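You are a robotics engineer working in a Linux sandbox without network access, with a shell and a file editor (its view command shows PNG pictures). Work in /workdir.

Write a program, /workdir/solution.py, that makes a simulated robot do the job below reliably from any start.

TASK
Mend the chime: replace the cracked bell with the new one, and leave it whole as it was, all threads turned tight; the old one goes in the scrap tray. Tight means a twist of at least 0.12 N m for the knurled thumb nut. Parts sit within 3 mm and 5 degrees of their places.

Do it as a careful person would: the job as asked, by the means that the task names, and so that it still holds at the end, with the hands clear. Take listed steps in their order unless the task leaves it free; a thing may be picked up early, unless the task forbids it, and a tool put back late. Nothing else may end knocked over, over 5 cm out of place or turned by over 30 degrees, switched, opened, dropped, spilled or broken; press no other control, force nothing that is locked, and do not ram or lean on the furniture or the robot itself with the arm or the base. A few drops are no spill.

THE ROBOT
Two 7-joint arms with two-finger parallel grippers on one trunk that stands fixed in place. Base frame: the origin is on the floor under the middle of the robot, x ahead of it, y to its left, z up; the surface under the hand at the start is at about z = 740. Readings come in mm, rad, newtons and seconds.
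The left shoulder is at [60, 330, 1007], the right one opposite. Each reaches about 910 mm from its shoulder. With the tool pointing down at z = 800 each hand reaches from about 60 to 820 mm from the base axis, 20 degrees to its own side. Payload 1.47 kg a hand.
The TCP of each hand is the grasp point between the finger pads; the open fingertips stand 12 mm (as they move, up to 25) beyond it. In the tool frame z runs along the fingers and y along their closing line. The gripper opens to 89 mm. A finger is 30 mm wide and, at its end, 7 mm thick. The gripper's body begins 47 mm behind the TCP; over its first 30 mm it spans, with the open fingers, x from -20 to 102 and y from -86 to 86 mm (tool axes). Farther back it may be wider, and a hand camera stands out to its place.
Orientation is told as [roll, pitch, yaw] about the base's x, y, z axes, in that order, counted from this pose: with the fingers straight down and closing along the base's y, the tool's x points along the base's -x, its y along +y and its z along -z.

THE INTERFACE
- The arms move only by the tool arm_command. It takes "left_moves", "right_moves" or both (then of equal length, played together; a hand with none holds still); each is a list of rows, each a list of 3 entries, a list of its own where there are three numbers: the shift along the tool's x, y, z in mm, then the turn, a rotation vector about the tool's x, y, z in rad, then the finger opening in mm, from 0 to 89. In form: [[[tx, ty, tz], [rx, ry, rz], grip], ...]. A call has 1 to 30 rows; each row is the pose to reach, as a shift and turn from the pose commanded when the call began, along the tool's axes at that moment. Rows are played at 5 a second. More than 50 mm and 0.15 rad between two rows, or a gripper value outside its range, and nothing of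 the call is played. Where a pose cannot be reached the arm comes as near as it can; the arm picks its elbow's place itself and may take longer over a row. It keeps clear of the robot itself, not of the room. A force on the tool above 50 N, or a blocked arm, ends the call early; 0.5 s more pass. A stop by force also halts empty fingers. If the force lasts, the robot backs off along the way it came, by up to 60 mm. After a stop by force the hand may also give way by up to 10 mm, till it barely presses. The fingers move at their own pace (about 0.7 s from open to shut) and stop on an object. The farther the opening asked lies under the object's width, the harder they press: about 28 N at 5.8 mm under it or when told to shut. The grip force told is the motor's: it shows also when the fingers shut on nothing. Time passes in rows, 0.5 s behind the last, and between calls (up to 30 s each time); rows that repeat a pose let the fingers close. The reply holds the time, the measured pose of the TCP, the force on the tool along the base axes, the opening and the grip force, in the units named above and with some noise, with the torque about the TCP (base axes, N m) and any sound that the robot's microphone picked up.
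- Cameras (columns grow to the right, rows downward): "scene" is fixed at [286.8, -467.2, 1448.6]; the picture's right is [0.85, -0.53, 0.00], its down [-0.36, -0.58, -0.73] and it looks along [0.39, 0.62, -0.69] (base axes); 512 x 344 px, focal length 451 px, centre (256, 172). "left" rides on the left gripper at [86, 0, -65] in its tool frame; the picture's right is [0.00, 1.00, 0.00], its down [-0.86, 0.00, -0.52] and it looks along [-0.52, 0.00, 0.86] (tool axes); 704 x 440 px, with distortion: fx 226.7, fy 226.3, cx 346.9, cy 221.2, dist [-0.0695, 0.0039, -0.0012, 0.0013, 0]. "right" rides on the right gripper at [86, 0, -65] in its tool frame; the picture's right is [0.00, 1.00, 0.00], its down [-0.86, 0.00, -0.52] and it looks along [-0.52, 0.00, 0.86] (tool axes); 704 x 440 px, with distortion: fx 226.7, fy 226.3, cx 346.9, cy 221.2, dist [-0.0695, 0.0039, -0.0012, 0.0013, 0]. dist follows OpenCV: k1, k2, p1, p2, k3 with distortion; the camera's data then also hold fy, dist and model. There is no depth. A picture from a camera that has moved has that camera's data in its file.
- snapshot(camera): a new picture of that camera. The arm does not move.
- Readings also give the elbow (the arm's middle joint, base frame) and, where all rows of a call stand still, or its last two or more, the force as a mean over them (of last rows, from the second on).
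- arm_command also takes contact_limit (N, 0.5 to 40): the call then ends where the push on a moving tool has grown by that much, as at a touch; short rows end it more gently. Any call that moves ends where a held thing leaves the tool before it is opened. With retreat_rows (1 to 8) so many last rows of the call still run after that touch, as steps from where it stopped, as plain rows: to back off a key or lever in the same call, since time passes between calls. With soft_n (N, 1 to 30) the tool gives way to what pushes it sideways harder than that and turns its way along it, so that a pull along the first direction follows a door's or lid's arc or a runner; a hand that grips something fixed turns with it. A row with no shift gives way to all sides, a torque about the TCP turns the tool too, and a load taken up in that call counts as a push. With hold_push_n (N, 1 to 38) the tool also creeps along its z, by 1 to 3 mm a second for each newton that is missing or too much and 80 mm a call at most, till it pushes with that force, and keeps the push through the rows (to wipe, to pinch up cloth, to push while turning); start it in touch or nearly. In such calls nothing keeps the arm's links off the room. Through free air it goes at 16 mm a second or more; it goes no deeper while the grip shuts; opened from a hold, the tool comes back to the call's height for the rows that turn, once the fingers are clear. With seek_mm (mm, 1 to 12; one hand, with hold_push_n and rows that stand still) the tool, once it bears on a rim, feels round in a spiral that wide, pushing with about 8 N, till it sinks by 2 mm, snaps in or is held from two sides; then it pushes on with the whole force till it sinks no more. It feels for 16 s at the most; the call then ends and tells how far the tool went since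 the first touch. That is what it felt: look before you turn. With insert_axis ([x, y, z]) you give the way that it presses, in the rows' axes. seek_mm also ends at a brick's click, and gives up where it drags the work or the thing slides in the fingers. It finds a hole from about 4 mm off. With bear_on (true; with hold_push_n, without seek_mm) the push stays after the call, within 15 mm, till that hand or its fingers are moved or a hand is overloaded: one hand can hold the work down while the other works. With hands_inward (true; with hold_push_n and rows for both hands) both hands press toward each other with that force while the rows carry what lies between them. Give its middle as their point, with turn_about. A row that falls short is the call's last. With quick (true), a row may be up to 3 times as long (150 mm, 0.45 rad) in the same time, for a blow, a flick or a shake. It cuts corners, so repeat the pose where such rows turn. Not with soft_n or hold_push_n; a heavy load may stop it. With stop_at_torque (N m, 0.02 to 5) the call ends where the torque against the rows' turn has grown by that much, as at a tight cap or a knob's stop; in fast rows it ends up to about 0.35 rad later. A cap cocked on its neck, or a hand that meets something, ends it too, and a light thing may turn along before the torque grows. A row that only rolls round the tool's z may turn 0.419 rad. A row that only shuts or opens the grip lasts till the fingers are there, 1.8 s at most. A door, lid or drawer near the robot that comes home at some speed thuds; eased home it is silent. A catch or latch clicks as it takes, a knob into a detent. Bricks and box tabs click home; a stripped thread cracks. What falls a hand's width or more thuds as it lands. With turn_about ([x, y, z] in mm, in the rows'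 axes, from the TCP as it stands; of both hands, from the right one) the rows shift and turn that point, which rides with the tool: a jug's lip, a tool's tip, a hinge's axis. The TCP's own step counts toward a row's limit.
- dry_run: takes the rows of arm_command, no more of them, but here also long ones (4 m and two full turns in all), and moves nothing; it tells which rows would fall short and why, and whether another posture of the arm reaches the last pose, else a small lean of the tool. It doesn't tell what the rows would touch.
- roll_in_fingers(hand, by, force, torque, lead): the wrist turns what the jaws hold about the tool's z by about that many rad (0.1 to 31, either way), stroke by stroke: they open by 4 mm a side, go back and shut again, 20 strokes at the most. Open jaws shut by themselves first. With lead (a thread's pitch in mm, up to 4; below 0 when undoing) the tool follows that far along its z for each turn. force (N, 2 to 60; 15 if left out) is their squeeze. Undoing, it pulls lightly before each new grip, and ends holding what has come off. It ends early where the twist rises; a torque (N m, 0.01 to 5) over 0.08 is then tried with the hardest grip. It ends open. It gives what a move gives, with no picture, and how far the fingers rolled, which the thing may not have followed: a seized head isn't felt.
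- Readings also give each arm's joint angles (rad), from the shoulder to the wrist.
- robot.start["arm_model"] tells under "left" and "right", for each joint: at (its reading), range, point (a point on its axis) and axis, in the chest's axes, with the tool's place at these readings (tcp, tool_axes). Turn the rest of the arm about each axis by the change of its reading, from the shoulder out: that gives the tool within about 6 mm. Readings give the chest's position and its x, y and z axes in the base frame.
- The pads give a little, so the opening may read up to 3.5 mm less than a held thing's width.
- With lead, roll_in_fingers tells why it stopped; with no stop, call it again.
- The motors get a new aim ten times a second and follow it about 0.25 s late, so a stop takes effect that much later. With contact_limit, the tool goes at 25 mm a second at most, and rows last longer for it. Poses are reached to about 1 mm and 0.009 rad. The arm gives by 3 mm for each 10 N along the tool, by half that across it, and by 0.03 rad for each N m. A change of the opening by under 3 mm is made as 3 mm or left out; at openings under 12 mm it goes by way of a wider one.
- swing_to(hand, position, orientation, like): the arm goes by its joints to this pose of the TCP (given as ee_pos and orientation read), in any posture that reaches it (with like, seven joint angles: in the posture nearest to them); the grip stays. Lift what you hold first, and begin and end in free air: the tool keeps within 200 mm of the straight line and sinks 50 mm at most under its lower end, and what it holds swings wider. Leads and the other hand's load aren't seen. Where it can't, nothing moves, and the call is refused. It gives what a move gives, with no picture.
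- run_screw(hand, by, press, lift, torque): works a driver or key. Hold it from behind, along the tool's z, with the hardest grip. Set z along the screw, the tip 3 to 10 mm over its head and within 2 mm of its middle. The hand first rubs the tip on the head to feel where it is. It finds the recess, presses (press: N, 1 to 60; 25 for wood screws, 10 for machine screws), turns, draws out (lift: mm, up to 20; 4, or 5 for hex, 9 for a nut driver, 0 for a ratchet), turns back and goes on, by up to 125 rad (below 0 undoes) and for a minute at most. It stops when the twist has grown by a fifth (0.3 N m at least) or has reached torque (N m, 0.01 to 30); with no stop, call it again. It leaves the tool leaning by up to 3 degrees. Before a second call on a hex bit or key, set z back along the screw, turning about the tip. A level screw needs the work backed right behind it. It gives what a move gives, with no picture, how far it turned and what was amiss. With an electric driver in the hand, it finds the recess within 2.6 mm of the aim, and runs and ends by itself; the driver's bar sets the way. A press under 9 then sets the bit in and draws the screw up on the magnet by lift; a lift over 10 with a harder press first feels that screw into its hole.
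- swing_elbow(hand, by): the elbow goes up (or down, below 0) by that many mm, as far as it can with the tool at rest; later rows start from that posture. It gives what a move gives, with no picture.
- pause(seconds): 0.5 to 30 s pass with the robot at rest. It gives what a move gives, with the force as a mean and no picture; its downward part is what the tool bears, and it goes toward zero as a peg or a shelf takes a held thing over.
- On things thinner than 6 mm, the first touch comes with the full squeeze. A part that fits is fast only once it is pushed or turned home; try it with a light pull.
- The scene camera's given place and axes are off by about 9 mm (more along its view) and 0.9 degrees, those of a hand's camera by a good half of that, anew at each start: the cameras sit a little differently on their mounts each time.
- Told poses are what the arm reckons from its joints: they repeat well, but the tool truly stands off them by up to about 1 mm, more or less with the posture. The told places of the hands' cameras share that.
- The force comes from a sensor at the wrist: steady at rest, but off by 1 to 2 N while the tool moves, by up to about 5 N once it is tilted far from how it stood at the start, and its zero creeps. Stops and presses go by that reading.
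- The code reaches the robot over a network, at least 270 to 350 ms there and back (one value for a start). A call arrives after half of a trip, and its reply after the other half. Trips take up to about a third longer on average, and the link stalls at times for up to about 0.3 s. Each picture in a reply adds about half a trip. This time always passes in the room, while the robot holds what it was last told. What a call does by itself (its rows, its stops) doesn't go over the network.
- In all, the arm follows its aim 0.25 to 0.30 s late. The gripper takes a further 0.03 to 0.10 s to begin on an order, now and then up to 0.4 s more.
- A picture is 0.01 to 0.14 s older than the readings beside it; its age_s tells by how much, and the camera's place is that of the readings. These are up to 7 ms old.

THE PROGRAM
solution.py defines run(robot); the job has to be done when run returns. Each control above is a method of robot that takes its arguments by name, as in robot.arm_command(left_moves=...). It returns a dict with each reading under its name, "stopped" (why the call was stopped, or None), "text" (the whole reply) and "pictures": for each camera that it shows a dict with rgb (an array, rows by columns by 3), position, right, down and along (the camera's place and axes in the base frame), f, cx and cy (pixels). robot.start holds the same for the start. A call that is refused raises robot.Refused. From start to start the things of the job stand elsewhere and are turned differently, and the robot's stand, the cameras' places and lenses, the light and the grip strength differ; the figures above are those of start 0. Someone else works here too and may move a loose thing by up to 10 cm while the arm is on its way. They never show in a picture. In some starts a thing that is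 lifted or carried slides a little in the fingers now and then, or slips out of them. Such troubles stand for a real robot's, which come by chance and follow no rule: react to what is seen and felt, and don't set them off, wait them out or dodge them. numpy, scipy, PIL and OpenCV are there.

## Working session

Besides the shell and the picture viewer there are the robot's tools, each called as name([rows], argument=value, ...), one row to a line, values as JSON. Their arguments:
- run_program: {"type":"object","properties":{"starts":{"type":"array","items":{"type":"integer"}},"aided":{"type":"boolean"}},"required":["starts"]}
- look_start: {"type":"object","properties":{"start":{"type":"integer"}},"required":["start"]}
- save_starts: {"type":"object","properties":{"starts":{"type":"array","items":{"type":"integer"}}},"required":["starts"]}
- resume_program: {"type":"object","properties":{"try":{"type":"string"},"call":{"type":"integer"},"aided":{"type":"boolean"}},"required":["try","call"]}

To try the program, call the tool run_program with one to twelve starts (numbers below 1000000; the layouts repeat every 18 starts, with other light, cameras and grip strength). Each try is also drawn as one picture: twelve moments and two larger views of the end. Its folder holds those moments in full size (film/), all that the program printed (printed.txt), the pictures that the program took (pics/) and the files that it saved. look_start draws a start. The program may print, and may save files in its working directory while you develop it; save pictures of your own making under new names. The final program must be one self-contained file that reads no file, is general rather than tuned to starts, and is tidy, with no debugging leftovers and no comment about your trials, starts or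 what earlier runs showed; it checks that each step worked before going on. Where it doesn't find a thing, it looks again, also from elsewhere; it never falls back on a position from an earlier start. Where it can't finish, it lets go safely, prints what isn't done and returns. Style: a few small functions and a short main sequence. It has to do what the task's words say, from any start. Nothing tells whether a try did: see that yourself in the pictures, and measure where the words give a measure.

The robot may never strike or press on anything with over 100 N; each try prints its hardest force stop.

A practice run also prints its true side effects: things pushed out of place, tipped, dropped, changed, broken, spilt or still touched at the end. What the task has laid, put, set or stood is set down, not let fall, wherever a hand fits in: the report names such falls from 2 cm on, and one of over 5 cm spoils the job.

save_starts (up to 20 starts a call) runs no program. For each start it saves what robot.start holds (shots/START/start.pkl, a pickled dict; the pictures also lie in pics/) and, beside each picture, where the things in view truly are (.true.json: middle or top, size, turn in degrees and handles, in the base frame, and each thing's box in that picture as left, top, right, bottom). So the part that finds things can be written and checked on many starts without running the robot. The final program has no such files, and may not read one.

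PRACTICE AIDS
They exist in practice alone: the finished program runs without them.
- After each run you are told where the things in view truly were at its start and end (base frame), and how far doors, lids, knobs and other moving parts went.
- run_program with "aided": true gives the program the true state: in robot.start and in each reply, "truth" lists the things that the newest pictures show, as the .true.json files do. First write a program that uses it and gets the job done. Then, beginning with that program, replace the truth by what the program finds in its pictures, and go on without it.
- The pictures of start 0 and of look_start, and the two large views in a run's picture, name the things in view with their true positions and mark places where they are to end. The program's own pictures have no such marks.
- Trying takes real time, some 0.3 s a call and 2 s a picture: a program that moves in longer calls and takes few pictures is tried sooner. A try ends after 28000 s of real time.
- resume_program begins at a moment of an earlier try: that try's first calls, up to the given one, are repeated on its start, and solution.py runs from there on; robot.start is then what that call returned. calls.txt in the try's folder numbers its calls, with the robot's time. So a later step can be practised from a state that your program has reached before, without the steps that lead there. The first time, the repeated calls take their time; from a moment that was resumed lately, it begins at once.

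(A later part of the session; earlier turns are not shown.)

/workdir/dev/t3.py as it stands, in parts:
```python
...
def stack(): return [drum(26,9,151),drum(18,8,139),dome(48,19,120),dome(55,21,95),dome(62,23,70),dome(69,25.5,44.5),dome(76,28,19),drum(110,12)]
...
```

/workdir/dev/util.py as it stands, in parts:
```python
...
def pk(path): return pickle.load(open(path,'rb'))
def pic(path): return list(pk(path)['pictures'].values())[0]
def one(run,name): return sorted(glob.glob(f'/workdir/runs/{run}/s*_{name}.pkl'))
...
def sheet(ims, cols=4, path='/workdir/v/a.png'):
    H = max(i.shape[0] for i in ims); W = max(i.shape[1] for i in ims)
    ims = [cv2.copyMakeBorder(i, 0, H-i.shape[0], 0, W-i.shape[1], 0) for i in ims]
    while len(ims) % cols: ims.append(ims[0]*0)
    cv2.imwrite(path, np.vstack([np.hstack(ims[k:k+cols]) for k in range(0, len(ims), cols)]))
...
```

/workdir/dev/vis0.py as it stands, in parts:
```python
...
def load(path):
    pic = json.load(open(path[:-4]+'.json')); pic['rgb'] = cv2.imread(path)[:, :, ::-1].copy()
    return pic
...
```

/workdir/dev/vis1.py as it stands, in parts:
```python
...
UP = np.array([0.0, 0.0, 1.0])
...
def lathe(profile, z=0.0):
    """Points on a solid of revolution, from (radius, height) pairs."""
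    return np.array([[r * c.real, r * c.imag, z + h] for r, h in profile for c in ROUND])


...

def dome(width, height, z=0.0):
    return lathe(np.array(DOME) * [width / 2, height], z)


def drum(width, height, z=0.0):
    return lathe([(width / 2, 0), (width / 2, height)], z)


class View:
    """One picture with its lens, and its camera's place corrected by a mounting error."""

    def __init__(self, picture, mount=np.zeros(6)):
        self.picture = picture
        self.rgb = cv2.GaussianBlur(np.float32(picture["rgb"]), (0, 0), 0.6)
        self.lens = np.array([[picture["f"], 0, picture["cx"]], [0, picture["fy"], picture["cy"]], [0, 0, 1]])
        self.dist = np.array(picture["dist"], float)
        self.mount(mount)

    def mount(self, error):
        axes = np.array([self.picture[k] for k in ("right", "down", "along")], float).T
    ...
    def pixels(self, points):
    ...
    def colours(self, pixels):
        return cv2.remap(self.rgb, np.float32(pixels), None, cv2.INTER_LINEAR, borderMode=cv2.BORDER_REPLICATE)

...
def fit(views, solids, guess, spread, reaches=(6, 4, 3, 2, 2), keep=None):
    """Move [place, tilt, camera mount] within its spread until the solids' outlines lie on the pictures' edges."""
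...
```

View /workdir/v/a.png

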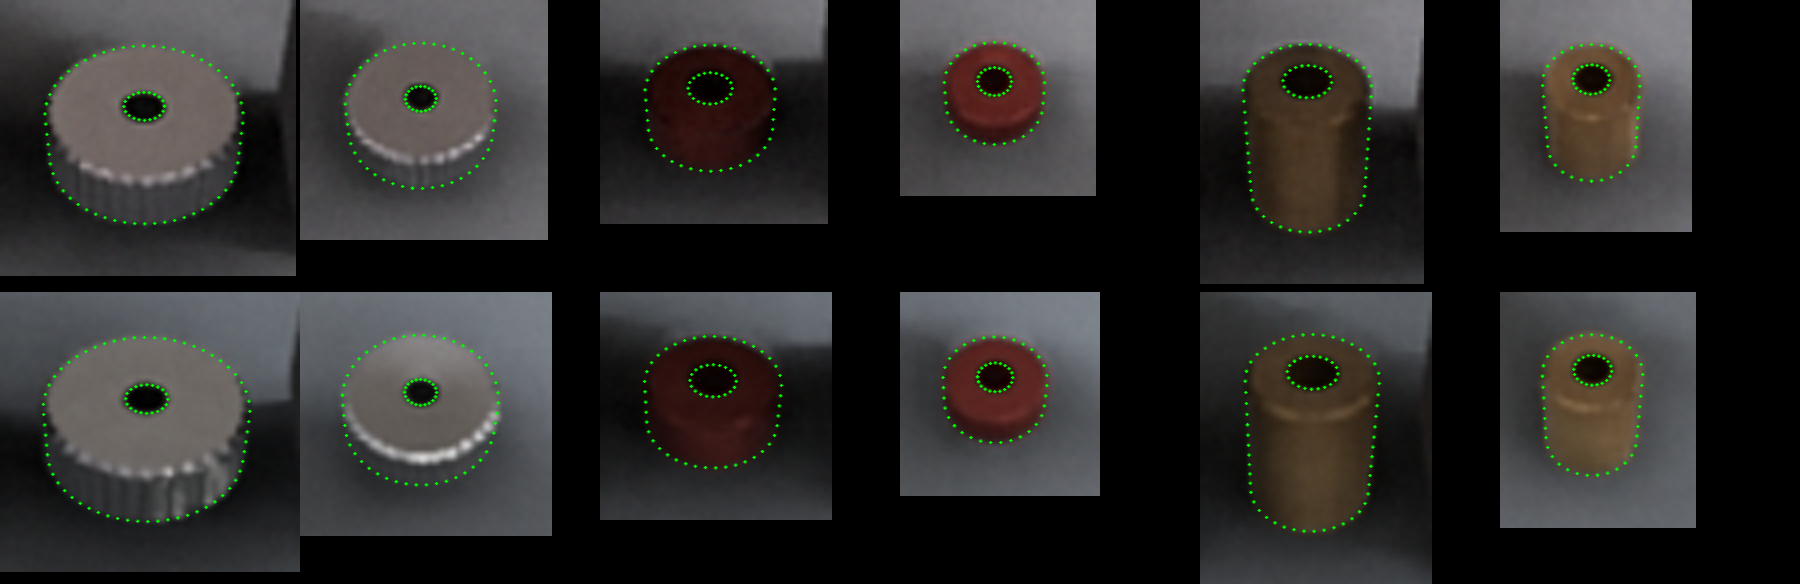

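```bash
cd /workdir/dev; python - <<'EOF'
import re
s=open('vis1.py').read()
a=s.index('DOME ='); b=s.index('class View')
s=s[:a]+'''def dome(width, height, z=0.0):
    angles = np.radians([0, 8, 18, 30, 42, 54, 64, 73, 81, 89])
    return lathe(zip(width / 2 * np.cos(angles) ** 0.87, height * np.sin(angles) ** 0.475), z)


def drum(width, height, z=0.0, bevel=0.0):
    r = width / 2
    return lathe([(r - bevel, 0), (r, bevel), (r, height - bevel), (r - bevel, height)], z)


SH = dict(nut=[drum(5.3, 0, 13), drum(26, 9.2, 3.8, .9)], collet=[drum(6.1, 0, 7.4), drum(18, 7.4, 0, .4)],
          small=[drum(6.1, 0, 18.7), dome(48, 19)], spacer=[drum(6.1, 0, 20), drum(16, 20, 0, .8)],
          old=[drum(6.1, 0, 20.7), dome(55, 21)], new=[drum(6.1, 0, 20.7), dome(55, 21)])
DIM = dict(nut=(26, 13, 146.5), collet=(18, 7.4, 139), small=(48, 19, 120), spacer=(16, 20, 116), old=(55, 21, 95), new=(55, 21, 95))
LOWER = [dome(62, 23, 70), dome(69, 25.5, 44.5), dome(76, 28, 19), drum(110, 8)]
STACK = [SH[k][1] + DIM[k][2] * UP for k in ('nut', 'collet', 'small', 'old')] + LOWER


'''+s[b:]
open('vis1.py','w').write(s)
EOF
cat > t6.py <<'EOF'
from vis1 import *
from util import *
RUNS={'011_start1':(670,-10),'011_start2':(620,40),'011_start9':(720,90),'011_start11':(670,90)}
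MS=[4,4,4,.01,.01,.01]
NAME=dict(nut='thumb nut',collet='collet',small='smallest',spacer='spacer',old='cracked',new='new bell')
def tip(w): return float(np.interp(w, [0, 12, 26, 48, 55, 70, 89], [24.5, 25.2, 25.1, 23.2, 22.1, 18.6, 12.3]))
def handview(f,m):
    d=pk(f); p=d['pictures']['left']; r=d['reading']; R=Rotation.from_euler('xyz',r['left_orientation']).as_matrix(); o=np.array(r['left_ee_pos'])
    return View({**p,'position':np.array([-86,0,65.]),'right':[0,1,0],'down':[.857,0,.515],'along':[.515,0,-.857]},m),R,o
if __name__=='__main__':
  M={}
  for run in RUNS:
    views=[View(pic(f)) for f in one(run,'cal?')+one(run,'survey')]
    M[run],q=fit(views,STACK,[*RUNS[run],740]+[0]*9,[10,10,0,0,0,0]+MS,(10,7,5,3,2,2)); print(M[run],q)
  pickle.dump(M,open('mounts.pkl','wb'))
  ims=[]
  for run in list(RUNS)[1:]:
    for key in SH:
      w=DIM[key][0]; out=[]
      for nm in ['shut','over','meet','lifted','carried']:
        for f in one(run,key+'_'+nm):
            if 'left' not in pk(f)['pictures']: continue
            v,R,o=handview(f,M[run][6:])
            g=np.r_[0,0,-tip(w)-.7,0,0,0,M[run][6:]]
            keep=lambda rim: np.abs(rim[:,1])<0.4*w
            x,q=fit([v],SH[key],g,[3,1,3,0,.1,0]+[0]*6,keep=keep)
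            x2,q2=fit([v],SH[key],g,[3,1,0,0,0,0]+[0]*6,keep=keep)
            out.append(f'{nm[:4]} {x[0]:.1f} {x[1]:.1f} {x[2]-g[2]:.1f} {np.degrees(x[4]):.0f}d q{q:.1f}|{x2[0]:.1f} q{q2:.1f}')
      print(run[4:],key.ljust(6),' ; '.join(out))
EOF
OMP_NUM_THREADS=1 python t6.py; python - <<'EOF'
import pickle,numpy as np
from scipy.spatial.transform import Rotation
d=pickle.load(open('/workdir/shots/0/start.pkl','rb')); p=d['pictures']['left']; R=Rotation.from_euler('xyz',d['left_orientation']).as_matrix()
print((p['position']-np.array(d['left_ee_pos']))@R,[np.array(p[k])@R for k in('right','down','along')], d.keys())
EOF
```

```text
[669.36  -9.71 740.     0.     0.     0.    -4.74   0.68  -3.59  -0.01  -0.     0.01] 0.8981511514758352
[619.4   38.96 740.     0.     0.     0.    -0.74  -0.9   -6.64   0.    -0.    -0.  ] 0.8812109246462653
[720.94  89.27 740.     0.     0.     0.     2.81  -2.67  -1.4   -0.     0.01  -0.  ] 0.872539528880284
[670.56  90.69 740.     0.     0.     0.    -1.1   -4.01   2.18   0.     0.01  -0.01] 0.8485135989879823
start2 nut    shut 0.7 -0.0 -0.5 -1d q1.0|0.1 q1.0 ; over 1.2 -0.1 0.8 -8d q0.8|0.1 q1.0 ; meet 0.5 -0.0 -0.4 -0d q1.0|0.1 q1.0 ; lift 0.0 0.0 0.2 -2d q1.0|-0.2 q0.9 ; carr 0.1 0.0 0.1 -2d q1.0|-0.2 q0.9
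start2 collet shut -0.4 -0.1 0.2 3d q1.0|0.1 q0.9 ; over 0.5 0.0 -0.6 3d q1.0|0.2 q0.9 ; meet 0.9 -0.1 -1.0 2d q1.0|0.1 q1.0 ; lift 0.5 -0.0 -0.8 2d q1.0|0.0 q1.0 ; carr 0.0 0.0 -0.4 2d q0.9|-0.1 q1.0
start2 small  shut 1.2 -0.0 0.0 -0d q1.0|1.2 q1.0 ; over 1.4 0.0 -0.2 -1d q0.9|1.1 q0.9 ; meet 1.3 0.0 -0.1 -1d q0.9|1.1 q0.9 ; lift 1.5 -0.0 -0.3 -1d q0.9|1.1 q0.9 ; carr 1.1 0.0 -0.0 -0d q0.9|1.1 q0.9
start2 spacer shut -0.2 -0.1 0.5 0d q1.0|0.5 q1.0 ; over 0.1 -0.1 0.3 -0d q1.0|0.4 q1.0 ; meet -0.0 -0.1 0.4 -0d q1.0|0.4 q1.0 ; lift -0.8 0.0 0.9 -0d q0.9|0.2 q0.9 ; carr -0.8 0.0 1.0 -0d q1.0|0.4 q0.9
start2 old    lift 1.0 -0.0 -1.2 -0d q1.0|0.1 q0.7 ; carr 0.4 0.0 -0.8 -0d q0.9|-0.3 q0.8
start2 new    shut 0.4 -0.0 -0.9 1d q1.0|-0.2 q0.8 ; over 0.1 0.0 -0.5 1d q0.9|0.1 q0.6 ; meet 0.0 -0.0 -0.5 2d q0.9|0.1 q0.6
start9 nut    shut -0.3 0.0 -0.4 -0d q1.0|-0.9 q1.0 ; over -0.3 0.1 -0.6 -0d q0.9|-0.9 q1.0 ; meet -0.5 0.1 -0.4 0d q0.9|-0.9 q0.9 ; lift 0.4 0.1 0.4 -2d q0.9|0.4 q0.7 ; carr -0.1 0.1 0.6 -2d q0.9|0.2 q0.9
start9 collet shut -0.2 0.1 0.6 2d q1.0|0.6 q1.0 ; over 0.6 0.1 -0.2 2d q0.9|0.6 q1.0 ; meet 0.6 0.0 -0.2 2d q1.0|0.6 q1.0 ; lift 0.9 0.1 -0.9 2d q0.9|0.2 q0.9 ; carr 0.3 0.2 -0.4 2d q0.9|0.1 q0.9
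start9 small  shut 0.5 0.1 -0.3 -1d q1.0|0.1 q1.0 ; over 0.0 0.0 0.2 -0d q0.9|0.2 q0.9 ; meet 0.2 0.0 0.1 -0d q0.9|0.2 q0.9 ; lift 0.3 -0.0 -0.1 0d q0.9|0.1 q0.9 ; carr 0.2 0.1 -0.2 0d q1.0|-0.0 q1.0
start9 spacer shut -0.4 0.2 0.7 -1d q0.9|0.3 q1.0 ; over 0.2 0.1 0.2 -1d q1.0|0.3 q1.0 ; meet 0.1 0.1 0.3 -1d q1.0|0.3 q1.0 ; lift 0.4 0.1 0.9 -0d q1.0|1.4 q1.0 ; carr -0.3 0.1 1.4 0d q1.0|1.5 q0.9
start9 old    lift -0.7 0.1 -0.9 4d q0.9|-0.1 q0.6 ; carr -0.9 0.2 -0.9 4d q0.9|-0.3 q0.7
start9 new    shut 0.2 0.1 0.1 0d q1.0|0.4 q1.0 ; over 0.0 0.1 0.5 1d q1.0|0.5 q0.9 ; meet 0.0 0.1 0.5 1d q0.9|0.6 q0.9
start11 nut    shut 0.2 -0.1 -0.6 -1d q1.0|-0.6 q0.9 ; over 0.4 -0.1 -0.9 -0d q1.0|-0.7 q0.9 ; meet 0.4 -0.1 -0.9 -0d q0.9|-0.6 q0.9 ; lift 1.3 -0.0 -0.3 -1d q0.8|0.8 q0.8 ; carr 0.6 -0.1 0.2 -0d q1.0|0.7 q1.0
start11 collet shut 0.2 0.0 0.2 3d q0.8|0.6 q0.8 ; over 1.2 -0.1 -0.7 3d q1.0|0.9 q0.8 ; meet 1.4 -0.1 -0.8 3d q0.9|0.9 q0.8 ; lift 0.3 -0.0 -0.4 4d q1.0|0.4 q0.8 ; carr 0.4 0.0 -0.4 2d q0.9|0.2 q0.9
start11 small  shut 0.2 -0.0 -0.4 -0d q1.0|-0.3 q1.0 ; over 0.4 0.0 -0.5 -0d q0.9|-0.2 q0.9 ; meet 0.4 -0.0 -0.4 -1d q0.9|-0.2 q0.9 ; lift 0.3 -0.1 -1.4 -1d q0.9|-1.6 q0.7 ; carr -0.0 -0.0 -1.4 0d q1.0|-1.8 q0.6
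start11 spacer shut -0.2 0.0 -0.4 -1d q0.9|-0.9 q0.9 ; over -0.2 -0.0 -0.6 0d q1.0|-0.8 q1.0 ; meet -0.1 0.0 -0.6 0d q1.0|-0.9 q1.0 ; lift 0.7 0.0 -0.4 0d q1.0|0.4 q1.0 ; carr 0.1 -0.0 0.6 -0d q1.0|0.8 q1.0
start11 old    lift 0.8 0.1 -0.4 1d q0.9|0.6 q0.9 ; carr 0.5 0.1 0.1 -1d q0.9|0.5 q0.9
start11 new    shut 0.6 -0.0 0.0 0d q1.0|0.7 q0.9 ; over 0.7 -0.0 -0.4 0d q0.9|0.4 q0.9 ; meet 0.8 -0.0 -0.4 0d q1.0|0.4 q0.9
[-86.1974276   -1.37239749  64.8       ] [array([-1.10000047e-03,  9.99999800e-01, -6.00000000e-04]), array([0.85649909, 0.001313  , 0.5163    ]), array([ 5.16300967e-01,  3.26013116e-05, -8.56500000e-01])] dict_keys(['stopped', 'text', 'time', 'left_ee_pos', 'left_orientation', 'left_wrist_force', 'left_moment', 'left_width', 'left_gripper_force', 'left_joint angles', 'left_elbow', 'right_ee_pos', 'right_orientation', 'right_wrist_force', 'right_moment', 'right_width', 'right_gripper_force', 'right_joint angles', 'right_elbow', 'chest position', 'chest axes', 'pictures', 'arm_model'])
```

```bash
cd /workdir/dev; python - <<'EOF'
from util import *
from scipy.spatial.transform import Rotation
for run in ['011_start1','011_start2','011_start9','011_start11']:
  A=[]
  for f in sorted(glob.glob(f'/workdir/runs/{run}/s*.pkl')):
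    d=pk(f); 
    if 'left' not in d['pictures']: continue
    p=d['pictures']['left']; r=d['reading']; R=Rotation.from_euler('xyz',r['left_orientation']).as_matrix()
    A.append(np.r_[(p['position']-np.array(r['left_ee_pos']))@R, np.array(p['along'])@R*100, np.array(p['right'])@R*100])
  A=np.array(A); print(run,np.median(A,0),A.std(0), p['f'],p['cx'],p['cy'])
for s in range(6):
    d=pk(f'/workdir/shots/{s}/start.pkl')
    for side in('left','right'):
        p=d['pictures'][side]; R=Rotation.from_euler('xyz',d[side+'_orientation']).as_matrix()
        print(s,side,(p['position']-np.array(d[side+'_ee_pos']))@R, np.array(p['along'])@R*100,p['f'],p['cx'],p['cy'],p['dist'],p['rgb'].shape)
EOF
```

```text
011_start1 [-86.95   0.58  64.77  51.66   0.01 -85.62  -0.02 100.     0.01] [0.34 0.35 0.22 0.06 0.07 0.04 0.07 0.   0.08] 226.7 346.9 221.2
011_start2 [-87.08  -0.81  64.81  51.7   -0.01 -85.59   0.1  100.     0.06] [0.42 0.53 0.26 0.07 0.07 0.04 0.07 0.   0.08] 226.7 346.9 221.2
011_start9 [-85.51  -0.65  64.75  51.77  -0.04 -85.55   0.11 100.     0.04] [0.44 0.46 0.24 0.07 0.08 0.04 0.08 0.01 0.08] 226.7 346.9 221.2
011_start11 [-85.87   0.71  64.8   51.75   0.01 -85.57   0.05 100.     0.04] [0.36 0.43 0.22 0.06 0.07 0.04 0.07 0.   0.07] 226.7 346.9 221.2
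0 left [-86.2   -1.37  64.8 ] [ 51.63   0.   -85.65] 226.7 346.9 221.2 [-0.07  0.   -0.    0.    0.  ] (440, 704, 3)
0 right [-86.3   1.   66.3] [ 51.64  -0.07 -85.63] 226.7 346.9 221.2 [-0.07  0.   -0.    0.    0.  ] (440, 704, 3)
1 left [-87.    0.5  64.8] [ 51.65  -0.01 -85.63] 226.7 346.9 221.2 [-0.07  0.   -0.    0.    0.  ] (440, 704, 3)
1 right [-85.9   -0.47  65.5 ] [ 51.67   0.07 -85.62] 226.7 346.9 221.2 [-0.07  0.   -0.    0.    0.  ] (440, 704, 3)
2 left [-86.9  -0.9  64.8] [ 51.76  -0.05 -85.57] 226.7 346.9 221.2 [-0.07  0.   -0.    0.    0.  ] (440, 704, 3)
2 right [-85.5    0.85  66.1 ] [ 51.73   0.07 -85.58] 226.7 346.9 221.2 [-0.07  0.   -0.    0.    0.  ] (440, 704, 3)
3 left [-86.4  -1.3  64.5] [ 51.65   0.02 -85.63] 226.7 346.9 221.2 [-0.07  0.   -0.    0.    0.  ] (440, 704, 3)
3 right [-86.4    0.93  66.2 ] [ 51.66  -0.06 -85.62] 226.7 346.9 221.2 [-0.07  0.   -0.    0.    0.  ] (440, 704, 3)
4 left [-85.7   0.9  64.7] [ 51.57   0.01 -85.68] 226.7 346.9 221.2 [-0.07  0.   -0.    0.    0.  ] (440, 704, 3)
4 right [-87.   -0.3  65.5] [ 51.56   0.08 -85.69] 226.7 346.9 221.2 [-0.07  0.   -0.    0.    0.  ] (440, 704, 3)
5 left [-87.5  -0.2  65. ] [ 51.68   0.14 -85.61] 226.7 346.9 221.2 [-0.07  0.   -0.    0.    0.  ] (440, 704, 3)
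5 right [-85.7  -0.1  65.6] [ 51.72   0.16 -85.58] 226.7 346.9 221.2 [-0.07  0.   -0.    0.    0.  ] (440, 704, 3)
```

```bash
cd /workdir/dev; python - <<'EOF'
from util import *
from scipy.spatial.transform import Rotation
for run in ['011_start2','011_start9']:
  for f in sorted(glob.glob(f'/workdir/runs/{run}/s*.pkl'))[:30]:
    d=pk(f); 
    if 'left' not in d['pictures']: continue
    p=d['pictures']['left']; r=d['reading']; R=Rotation.from_euler('xyz',r['left_orientation']).as_matrix()
    C=np.array([p['right'],p['down'],p['along']]).T
    a=np.array([.5165,0,-.8563]); N=np.array([[0,1,0],[.8563,0,.5165],a]).T
    Rc=C@N.T
    print(run,f.split('/')[-1][:-4].ljust(18),r['left_ee_pos'],p['position']-Rc@[-86.3,0,65]-np.array(r['left_ee_pos']), np.degrees(Rotation.from_matrix(Rc@R.T).as_rotvec()),p['age_s'], round(d.get('time',0)-r['time'],2))
print(d.keys(), d['text'])
EOF
```

```text
011_start2 s001_survey        [600.2, 120.1, 1049.6] [-0.63 -1.33 -0.32] [-0.02 -0.1  -0.12] 0.126 -4.8
011_start2 s002_cal0          [619.7, 39.6, 935.0] [-0.43 -0.98 -0.09] [ 0.06 -0.1  -0.04] 0.111 -7.4
011_start2 s003_cal1          [619.8, 39.9, 929.9] [-0.51 -0.84 -0.14] [ 0.03 -0.03 -0.11] 0.12 -11.2
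011_start2 s004_cal2          [619.9, 40.0, 930.1] [-0.63 -0.87 -0.23] [ 0.03  0.   -0.03] 0.132 -15.2
011_start2 s005_cal3          [620.3, 39.7, 929.9] [-0.63 -1.04 -0.43] [-0.09  0.03 -0.11] 0.141 -19.1
011_start2 s006_cal4          [620.1, 40.1, 930.1] [-0.77 -0.98 -0.26] [ 0.   -0.04 -0.1 ] 0.127 -22.8
011_start2 s007_cal5          [620.4, 39.7, 914.6] [-0.85 -1.19 -0.17] [ 0.07  0.09 -0.05] 0.126 -27.9
011_start2 s008_cal6          [619.9, 40.1, 914.8] [-0.67 -0.92 -0.04] [-0.   -0.02 -0.09] 0.128 -35.2
011_start2 s009_undo          [619.9, 40.1, 915.9] [-0.77 -1.18 -0.17] [-0.03 -0.   -0.  ] 0.14 -115.0
011_start2 s010_undo          [620.4, 39.7, 918.0] [-0.8  -1.25 -0.11] [ 0.05 -0.   -0.12] 0.129 -190.2
011_start2 s011_undo          [619.6, 39.8, 923.5] [-0.86 -1.05 -0.48] [-0.02  0.03 -0.11] 0.116 -221.0
011_start2 s012_nut_lifted    [619.5, 39.6, 928.2] [-0.36 -0.8   0.74] [ 0.01 -0.07 -0.11] 0.11 -222.6
011_start2 s013_nut_carried   [509.7, 349.7, 772.8] [-0.58 -0.95 -0.  ] [-0.03 -0.02 -0.11] 0.119 -234.3
011_start2 s014_nut_left      [508.9, 349.7, 810.0] [-0.3  -1.21 -0.4 ] [-0.01 -0.01 -0.1 ] 0.117 -240.5
011_start2 s015_collet_on     [619.1, 39.6, 929.4] [-0.84 -0.8  -0.24] [ 0.05 -0.14  0.04] 0.137 -245.3
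011_start2 s016_collet_onopen [620.5, 39.5, 904.8] [-0.67 -0.8  -0.18] [ 0.05 -0.11 -0.08] 0.135 -249.6
011_start2 s017_collet_onshut [620.5, 39.6, 904.8] [-0.67 -0.9  -0.18] [ 0.06  0.   -0.08] 0.131 -251.5
011_start2 s018_collet_lifted [620.2, 40.1, 929.2] [-0.55 -0.93 -0.35] [ 0.04 -0.02 -0.09] 0.117 -253.4
011_start2 s019_collet_carried [509.6, 179.7, 772.5] [-1.01 -0.93  0.08] [ 0.06  0.01 -0.06] 0.128 -258.0
011_start2 s020_collet_left   [509.2, 179.8, 809.7] [-0.74 -0.92 -0.25] [ 0.08  0.05 -0.06] 0.116 -263.9
011_start2 s021_small_on      [618.9, 40.3, 929.2] [-0.24 -0.92  0.58] [-0.05 -0.09  0.06] 0.135 -267.9
011_start2 s022_small_onopen  [619.6, 39.5, 883.7] [-0.75 -1.16 -0.06] [ 0.06 -0.01 -0.07] 0.119 -272.3
011_start2 s023_small_onshut  [619.7, 39.7, 883.7] [-0.86 -1.23 -0.07] [-0.04 -0.06 -0.07] 0.125 -274.4
011_start2 s024_small_lifted  [619.3, 39.8, 927.4] [-0.75 -1.33 -0.25] [ 0.08 -0.02 -0.07] 0.116 -277.0
011_start2 s025_small_carried [519.8, 269.9, 771.1] [-0.49 -0.74 -0.55] [-0.   -0.09 -0.07] 0.136 -282.2
011_start2 s026_small_left    [519.7, 270.2, 808.6] [-0.77 -0.97 -0.52] [-0.01  0.   -0.05] 0.137 -288.3
011_start2 s027_spacer_on     [619.8, 40.1, 930.6] [-0.95 -0.68 -0.64] [ 0.05 -0.07 -0.01] 0.121 -293.0
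011_start2 s028_spacer_onopen [620.4, 40.0, 881.1] [-0.64 -1.01 -0.02] [ 0.05 -0.08 -0.03] 0.135 -297.3
011_start2 s029_spacer_onshut [620.4, 40.0, 881.2] [-0.64 -1.   -0.23] [ 0.05 -0.07 -0.03] 0.111 -299.4
011_start2 s030_spacer_lifted [619.8, 39.6, 929.5] [-0.33 -0.71 -0.2 ] [ 0.05 -0.1  -0.03] 0.129 -302.0
011_start9 s001_survey        [600.1, 119.7, 1050.1] [ 0.73 -0.45 -0.28] [-0.04 -0.01 -0.16] 0.112 -5.2
011_start9 s002_cal0          [720.0, 89.6, 935.3] [ 0.95 -0.44 -0.59] [ 0.05 -0.02 -0.03] 0.113 -8.0
011_start9 s003_cal1          [720.1, 90.1, 929.9] [ 0.79 -0.51 -0.14] [ 0.01 -0.12 -0.1 ] 0.129 -11.8
011_start9 s004_cal2          [719.9, 89.8, 929.9] [ 0.74 -0.37 -0.3 ] [ 0.11  0.03 -0.11] 0.123 -15.7
011_start9 s005_cal3          [719.9, 90.2, 929.6] [ 0.74 -0.58 -0.34] [-0.04 -0.01 -0.16] 0.123 -19.5
011_start9 s006_cal4          [719.8, 89.7, 929.9] [ 0.65 -0.57 -0.3 ] [-0.01 -0.12 -0.07] 0.12 -23.3
011_start9 s007_cal5          [719.7, 90.3, 914.8] [ 0.89 -0.74 -0.22] [ 0.09 -0.03 -0.05] 0.117 -28.6
011_start9 s008_cal6          [720.2, 89.8, 914.8] [ 0.86 -0.63 -0.14] [ 0.09 -0.13 -0.01] 0.107 -36.0
011_start9 s009_undo          [720.3, 89.5, 915.5] [ 0.78 -0.55 -0.45] [ 0.02 -0.07 -0.07] 0.109 -121.8
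011_start9 s010_undo          [719.3, 89.9, 917.9] [ 0.62 -0.58 -0.43] [ 0.07 -0.08  0.02] 0.11 -195.9
011_start9 s011_undo          [719.8, 89.2, 924.7] [ 1.07 -0.62 -0.08] [-0.   -0.02 -0.09] 0.129 -226.6
011_start9 s012_nut_lifted    [719.9, 89.0, 929.4] [ 1.11 -0.53 -0.35] [-0.03 -0.02 -0.12] 0.11 -228.4
011_start9 s013_nut_carried   [589.9, 160.4, 772.9] [ 1.36 -1.03  0.06] [ 0.03 -0.1  -0.11] 0.113 -240.7
011_start9 s014_nut_left      [589.5, 159.9, 810.3] [ 0.95 -0.24 -0.36] [ 0.03 -0.09 -0.12] 0.123 -247.1
011_start9 s015_collet_on     [720.0, 89.9, 929.3] [ 0.96 -0.5   0.16] [ 0.02 -0.07 -0.13] 0.118 -251.1
011_start9 s016_collet_onopen [719.9, 90.1, 904.8] [ 1.08 -0.78 -0.05] [ 0.02 -0.16 -0.05] 0.129 -252.9
011_start9 s017_collet_onshut [720.0, 90.2, 905.1] [ 0.89 -0.9  -0.24] [ 0.   -0.06 -0.05] 0.112 -255.2
011_start9 s018_collet_lifted [720.1, 90.1, 930.0] [ 1.02 -0.46 -0.17] [ 0.04 -0.12 -0.07] 0.106 -258.2
011_start9 s019_collet_carried [610.3, 230.0, 773.1] [ 1.49 -0.61  0.17] [ 0.03 -0.03 -0.05] 0.108 -263.7
011_start9 s020_collet_left   [610.4, 230.0, 810.3] [ 1.27 -0.5  -0.19] [ 0.02 -0.1  -0.04] 0.115 -270.1
011_start9 s021_small_on      [718.4, 89.6, 929.1] [ 1.02 -0.49  1.  ] [ 0.09 -0.18 -0.06] 0.129 -274.2
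011_start9 s022_small_onopen  [719.9, 90.1, 884.5] [ 1.2  -0.53 -0.34] [ 0.12 -0.05 -0.04] 0.125 -277.5
011_start9 s023_small_onshut  [719.9, 90.0, 884.4] [ 1.11 -0.56 -0.14] [ 0.1  -0.05 -0.04] 0.121 -280.1
011_start9 s024_small_lifted  [719.5, 89.3, 927.3] [ 1.54  0.24 -0.04] [ 0.02 -0.14  0.  ] 0.112 -282.7
011_start9 s025_small_carried [619.3, 319.9, 771.2] [ 0.99 -0.73 -0.07] [ 0.01 -0.08 -0.03] 0.123 -288.2
011_start9 s026_small_left    [619.2, 319.8, 808.0] [ 1.02 -0.84 -0.16] [ 0.1  -0.06 -0.03] 0.125 -294.1
011_start9 s027_spacer_on     [719.2, 90.1, 929.7] [ 1.24 -0.45 -0.06] [-0.02 -0.09 -0.1 ] 0.126 -299.2
011_start9 s028_spacer_onopen [720.4, 89.8, 881.3] [ 1.18 -0.54 -0.12] [-0.01 -0.15 -0.08] 0.118 -303.8
011_start9 s029_spacer_onshut [719.8, 89.3, 881.1] [ 0.83 -0.4  -0.48] [ 0.02 -0.11 -0.06] 0.111 -306.0
011_start9 s030_spacer_lifted [719.9, 89.8, 928.8] [ 0.96 -0.78  0.27] [-0.07 -0.08 -0.08] 0.105 -308.9
dict_keys(['stopped', 'text', 'taken', 'truth', 'pictures', 'reading']) taken
```

```bash
cd /workdir/dev; cat > t7.py <<'EOF'
from vis1 import *
from util import *
def plan(v,centre,z,half=300,cell=1.5):
    a=np.arange(-half,half+.1,cell); grid=np.stack([*np.meshgrid(centre[0]+a,centre[1]+a,indexing='ij'),np.full((len(a),)*2,z)],-1)
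    return v.colours(v.pixels(grid)),grid
ims=[]
fs=one('011_start1','survey')+one('011_start1','spacer_high')+one('011_start9','nut_high')+one('011_start11','small_high')+['/workdir/shots/9/start.pkl','/workdir/shots/14/start.pkl']
for f in fs:
    d=pk(f); v=View(d['pictures']['left']); c=d['reading']['left_ee_pos'] if 'reading' in d else [620,60]
    im,g=plan(v,c,748,270)
    l=np.log(im+12); warm=l[...,0]-l[...,2]; red=l[...,0]-l[...,1]
    lum=cv2.GaussianBlur(l,(0,0),0.7)
    busy=np.sqrt((cv2.Sobel(lum,-1,1,0,scale=1/8)**2+cv2.Sobel(lum,-1,0,1,scale=1/8)**2).max(-1))
    row=[im[...,::-1]]+[np.repeat(x[...,None],3,-1) for x in (128+(warm-np.median(warm))*120,128+(red-np.median(red))*150,busy*3000,(busy>0.022)*255.)]
    ims+=[np.uint8(np.clip(r,0,255))[::-1,::-1].copy() for r in row]
sheet(ims,5)
EOF
python t7.py
```

```text
(no output)
```

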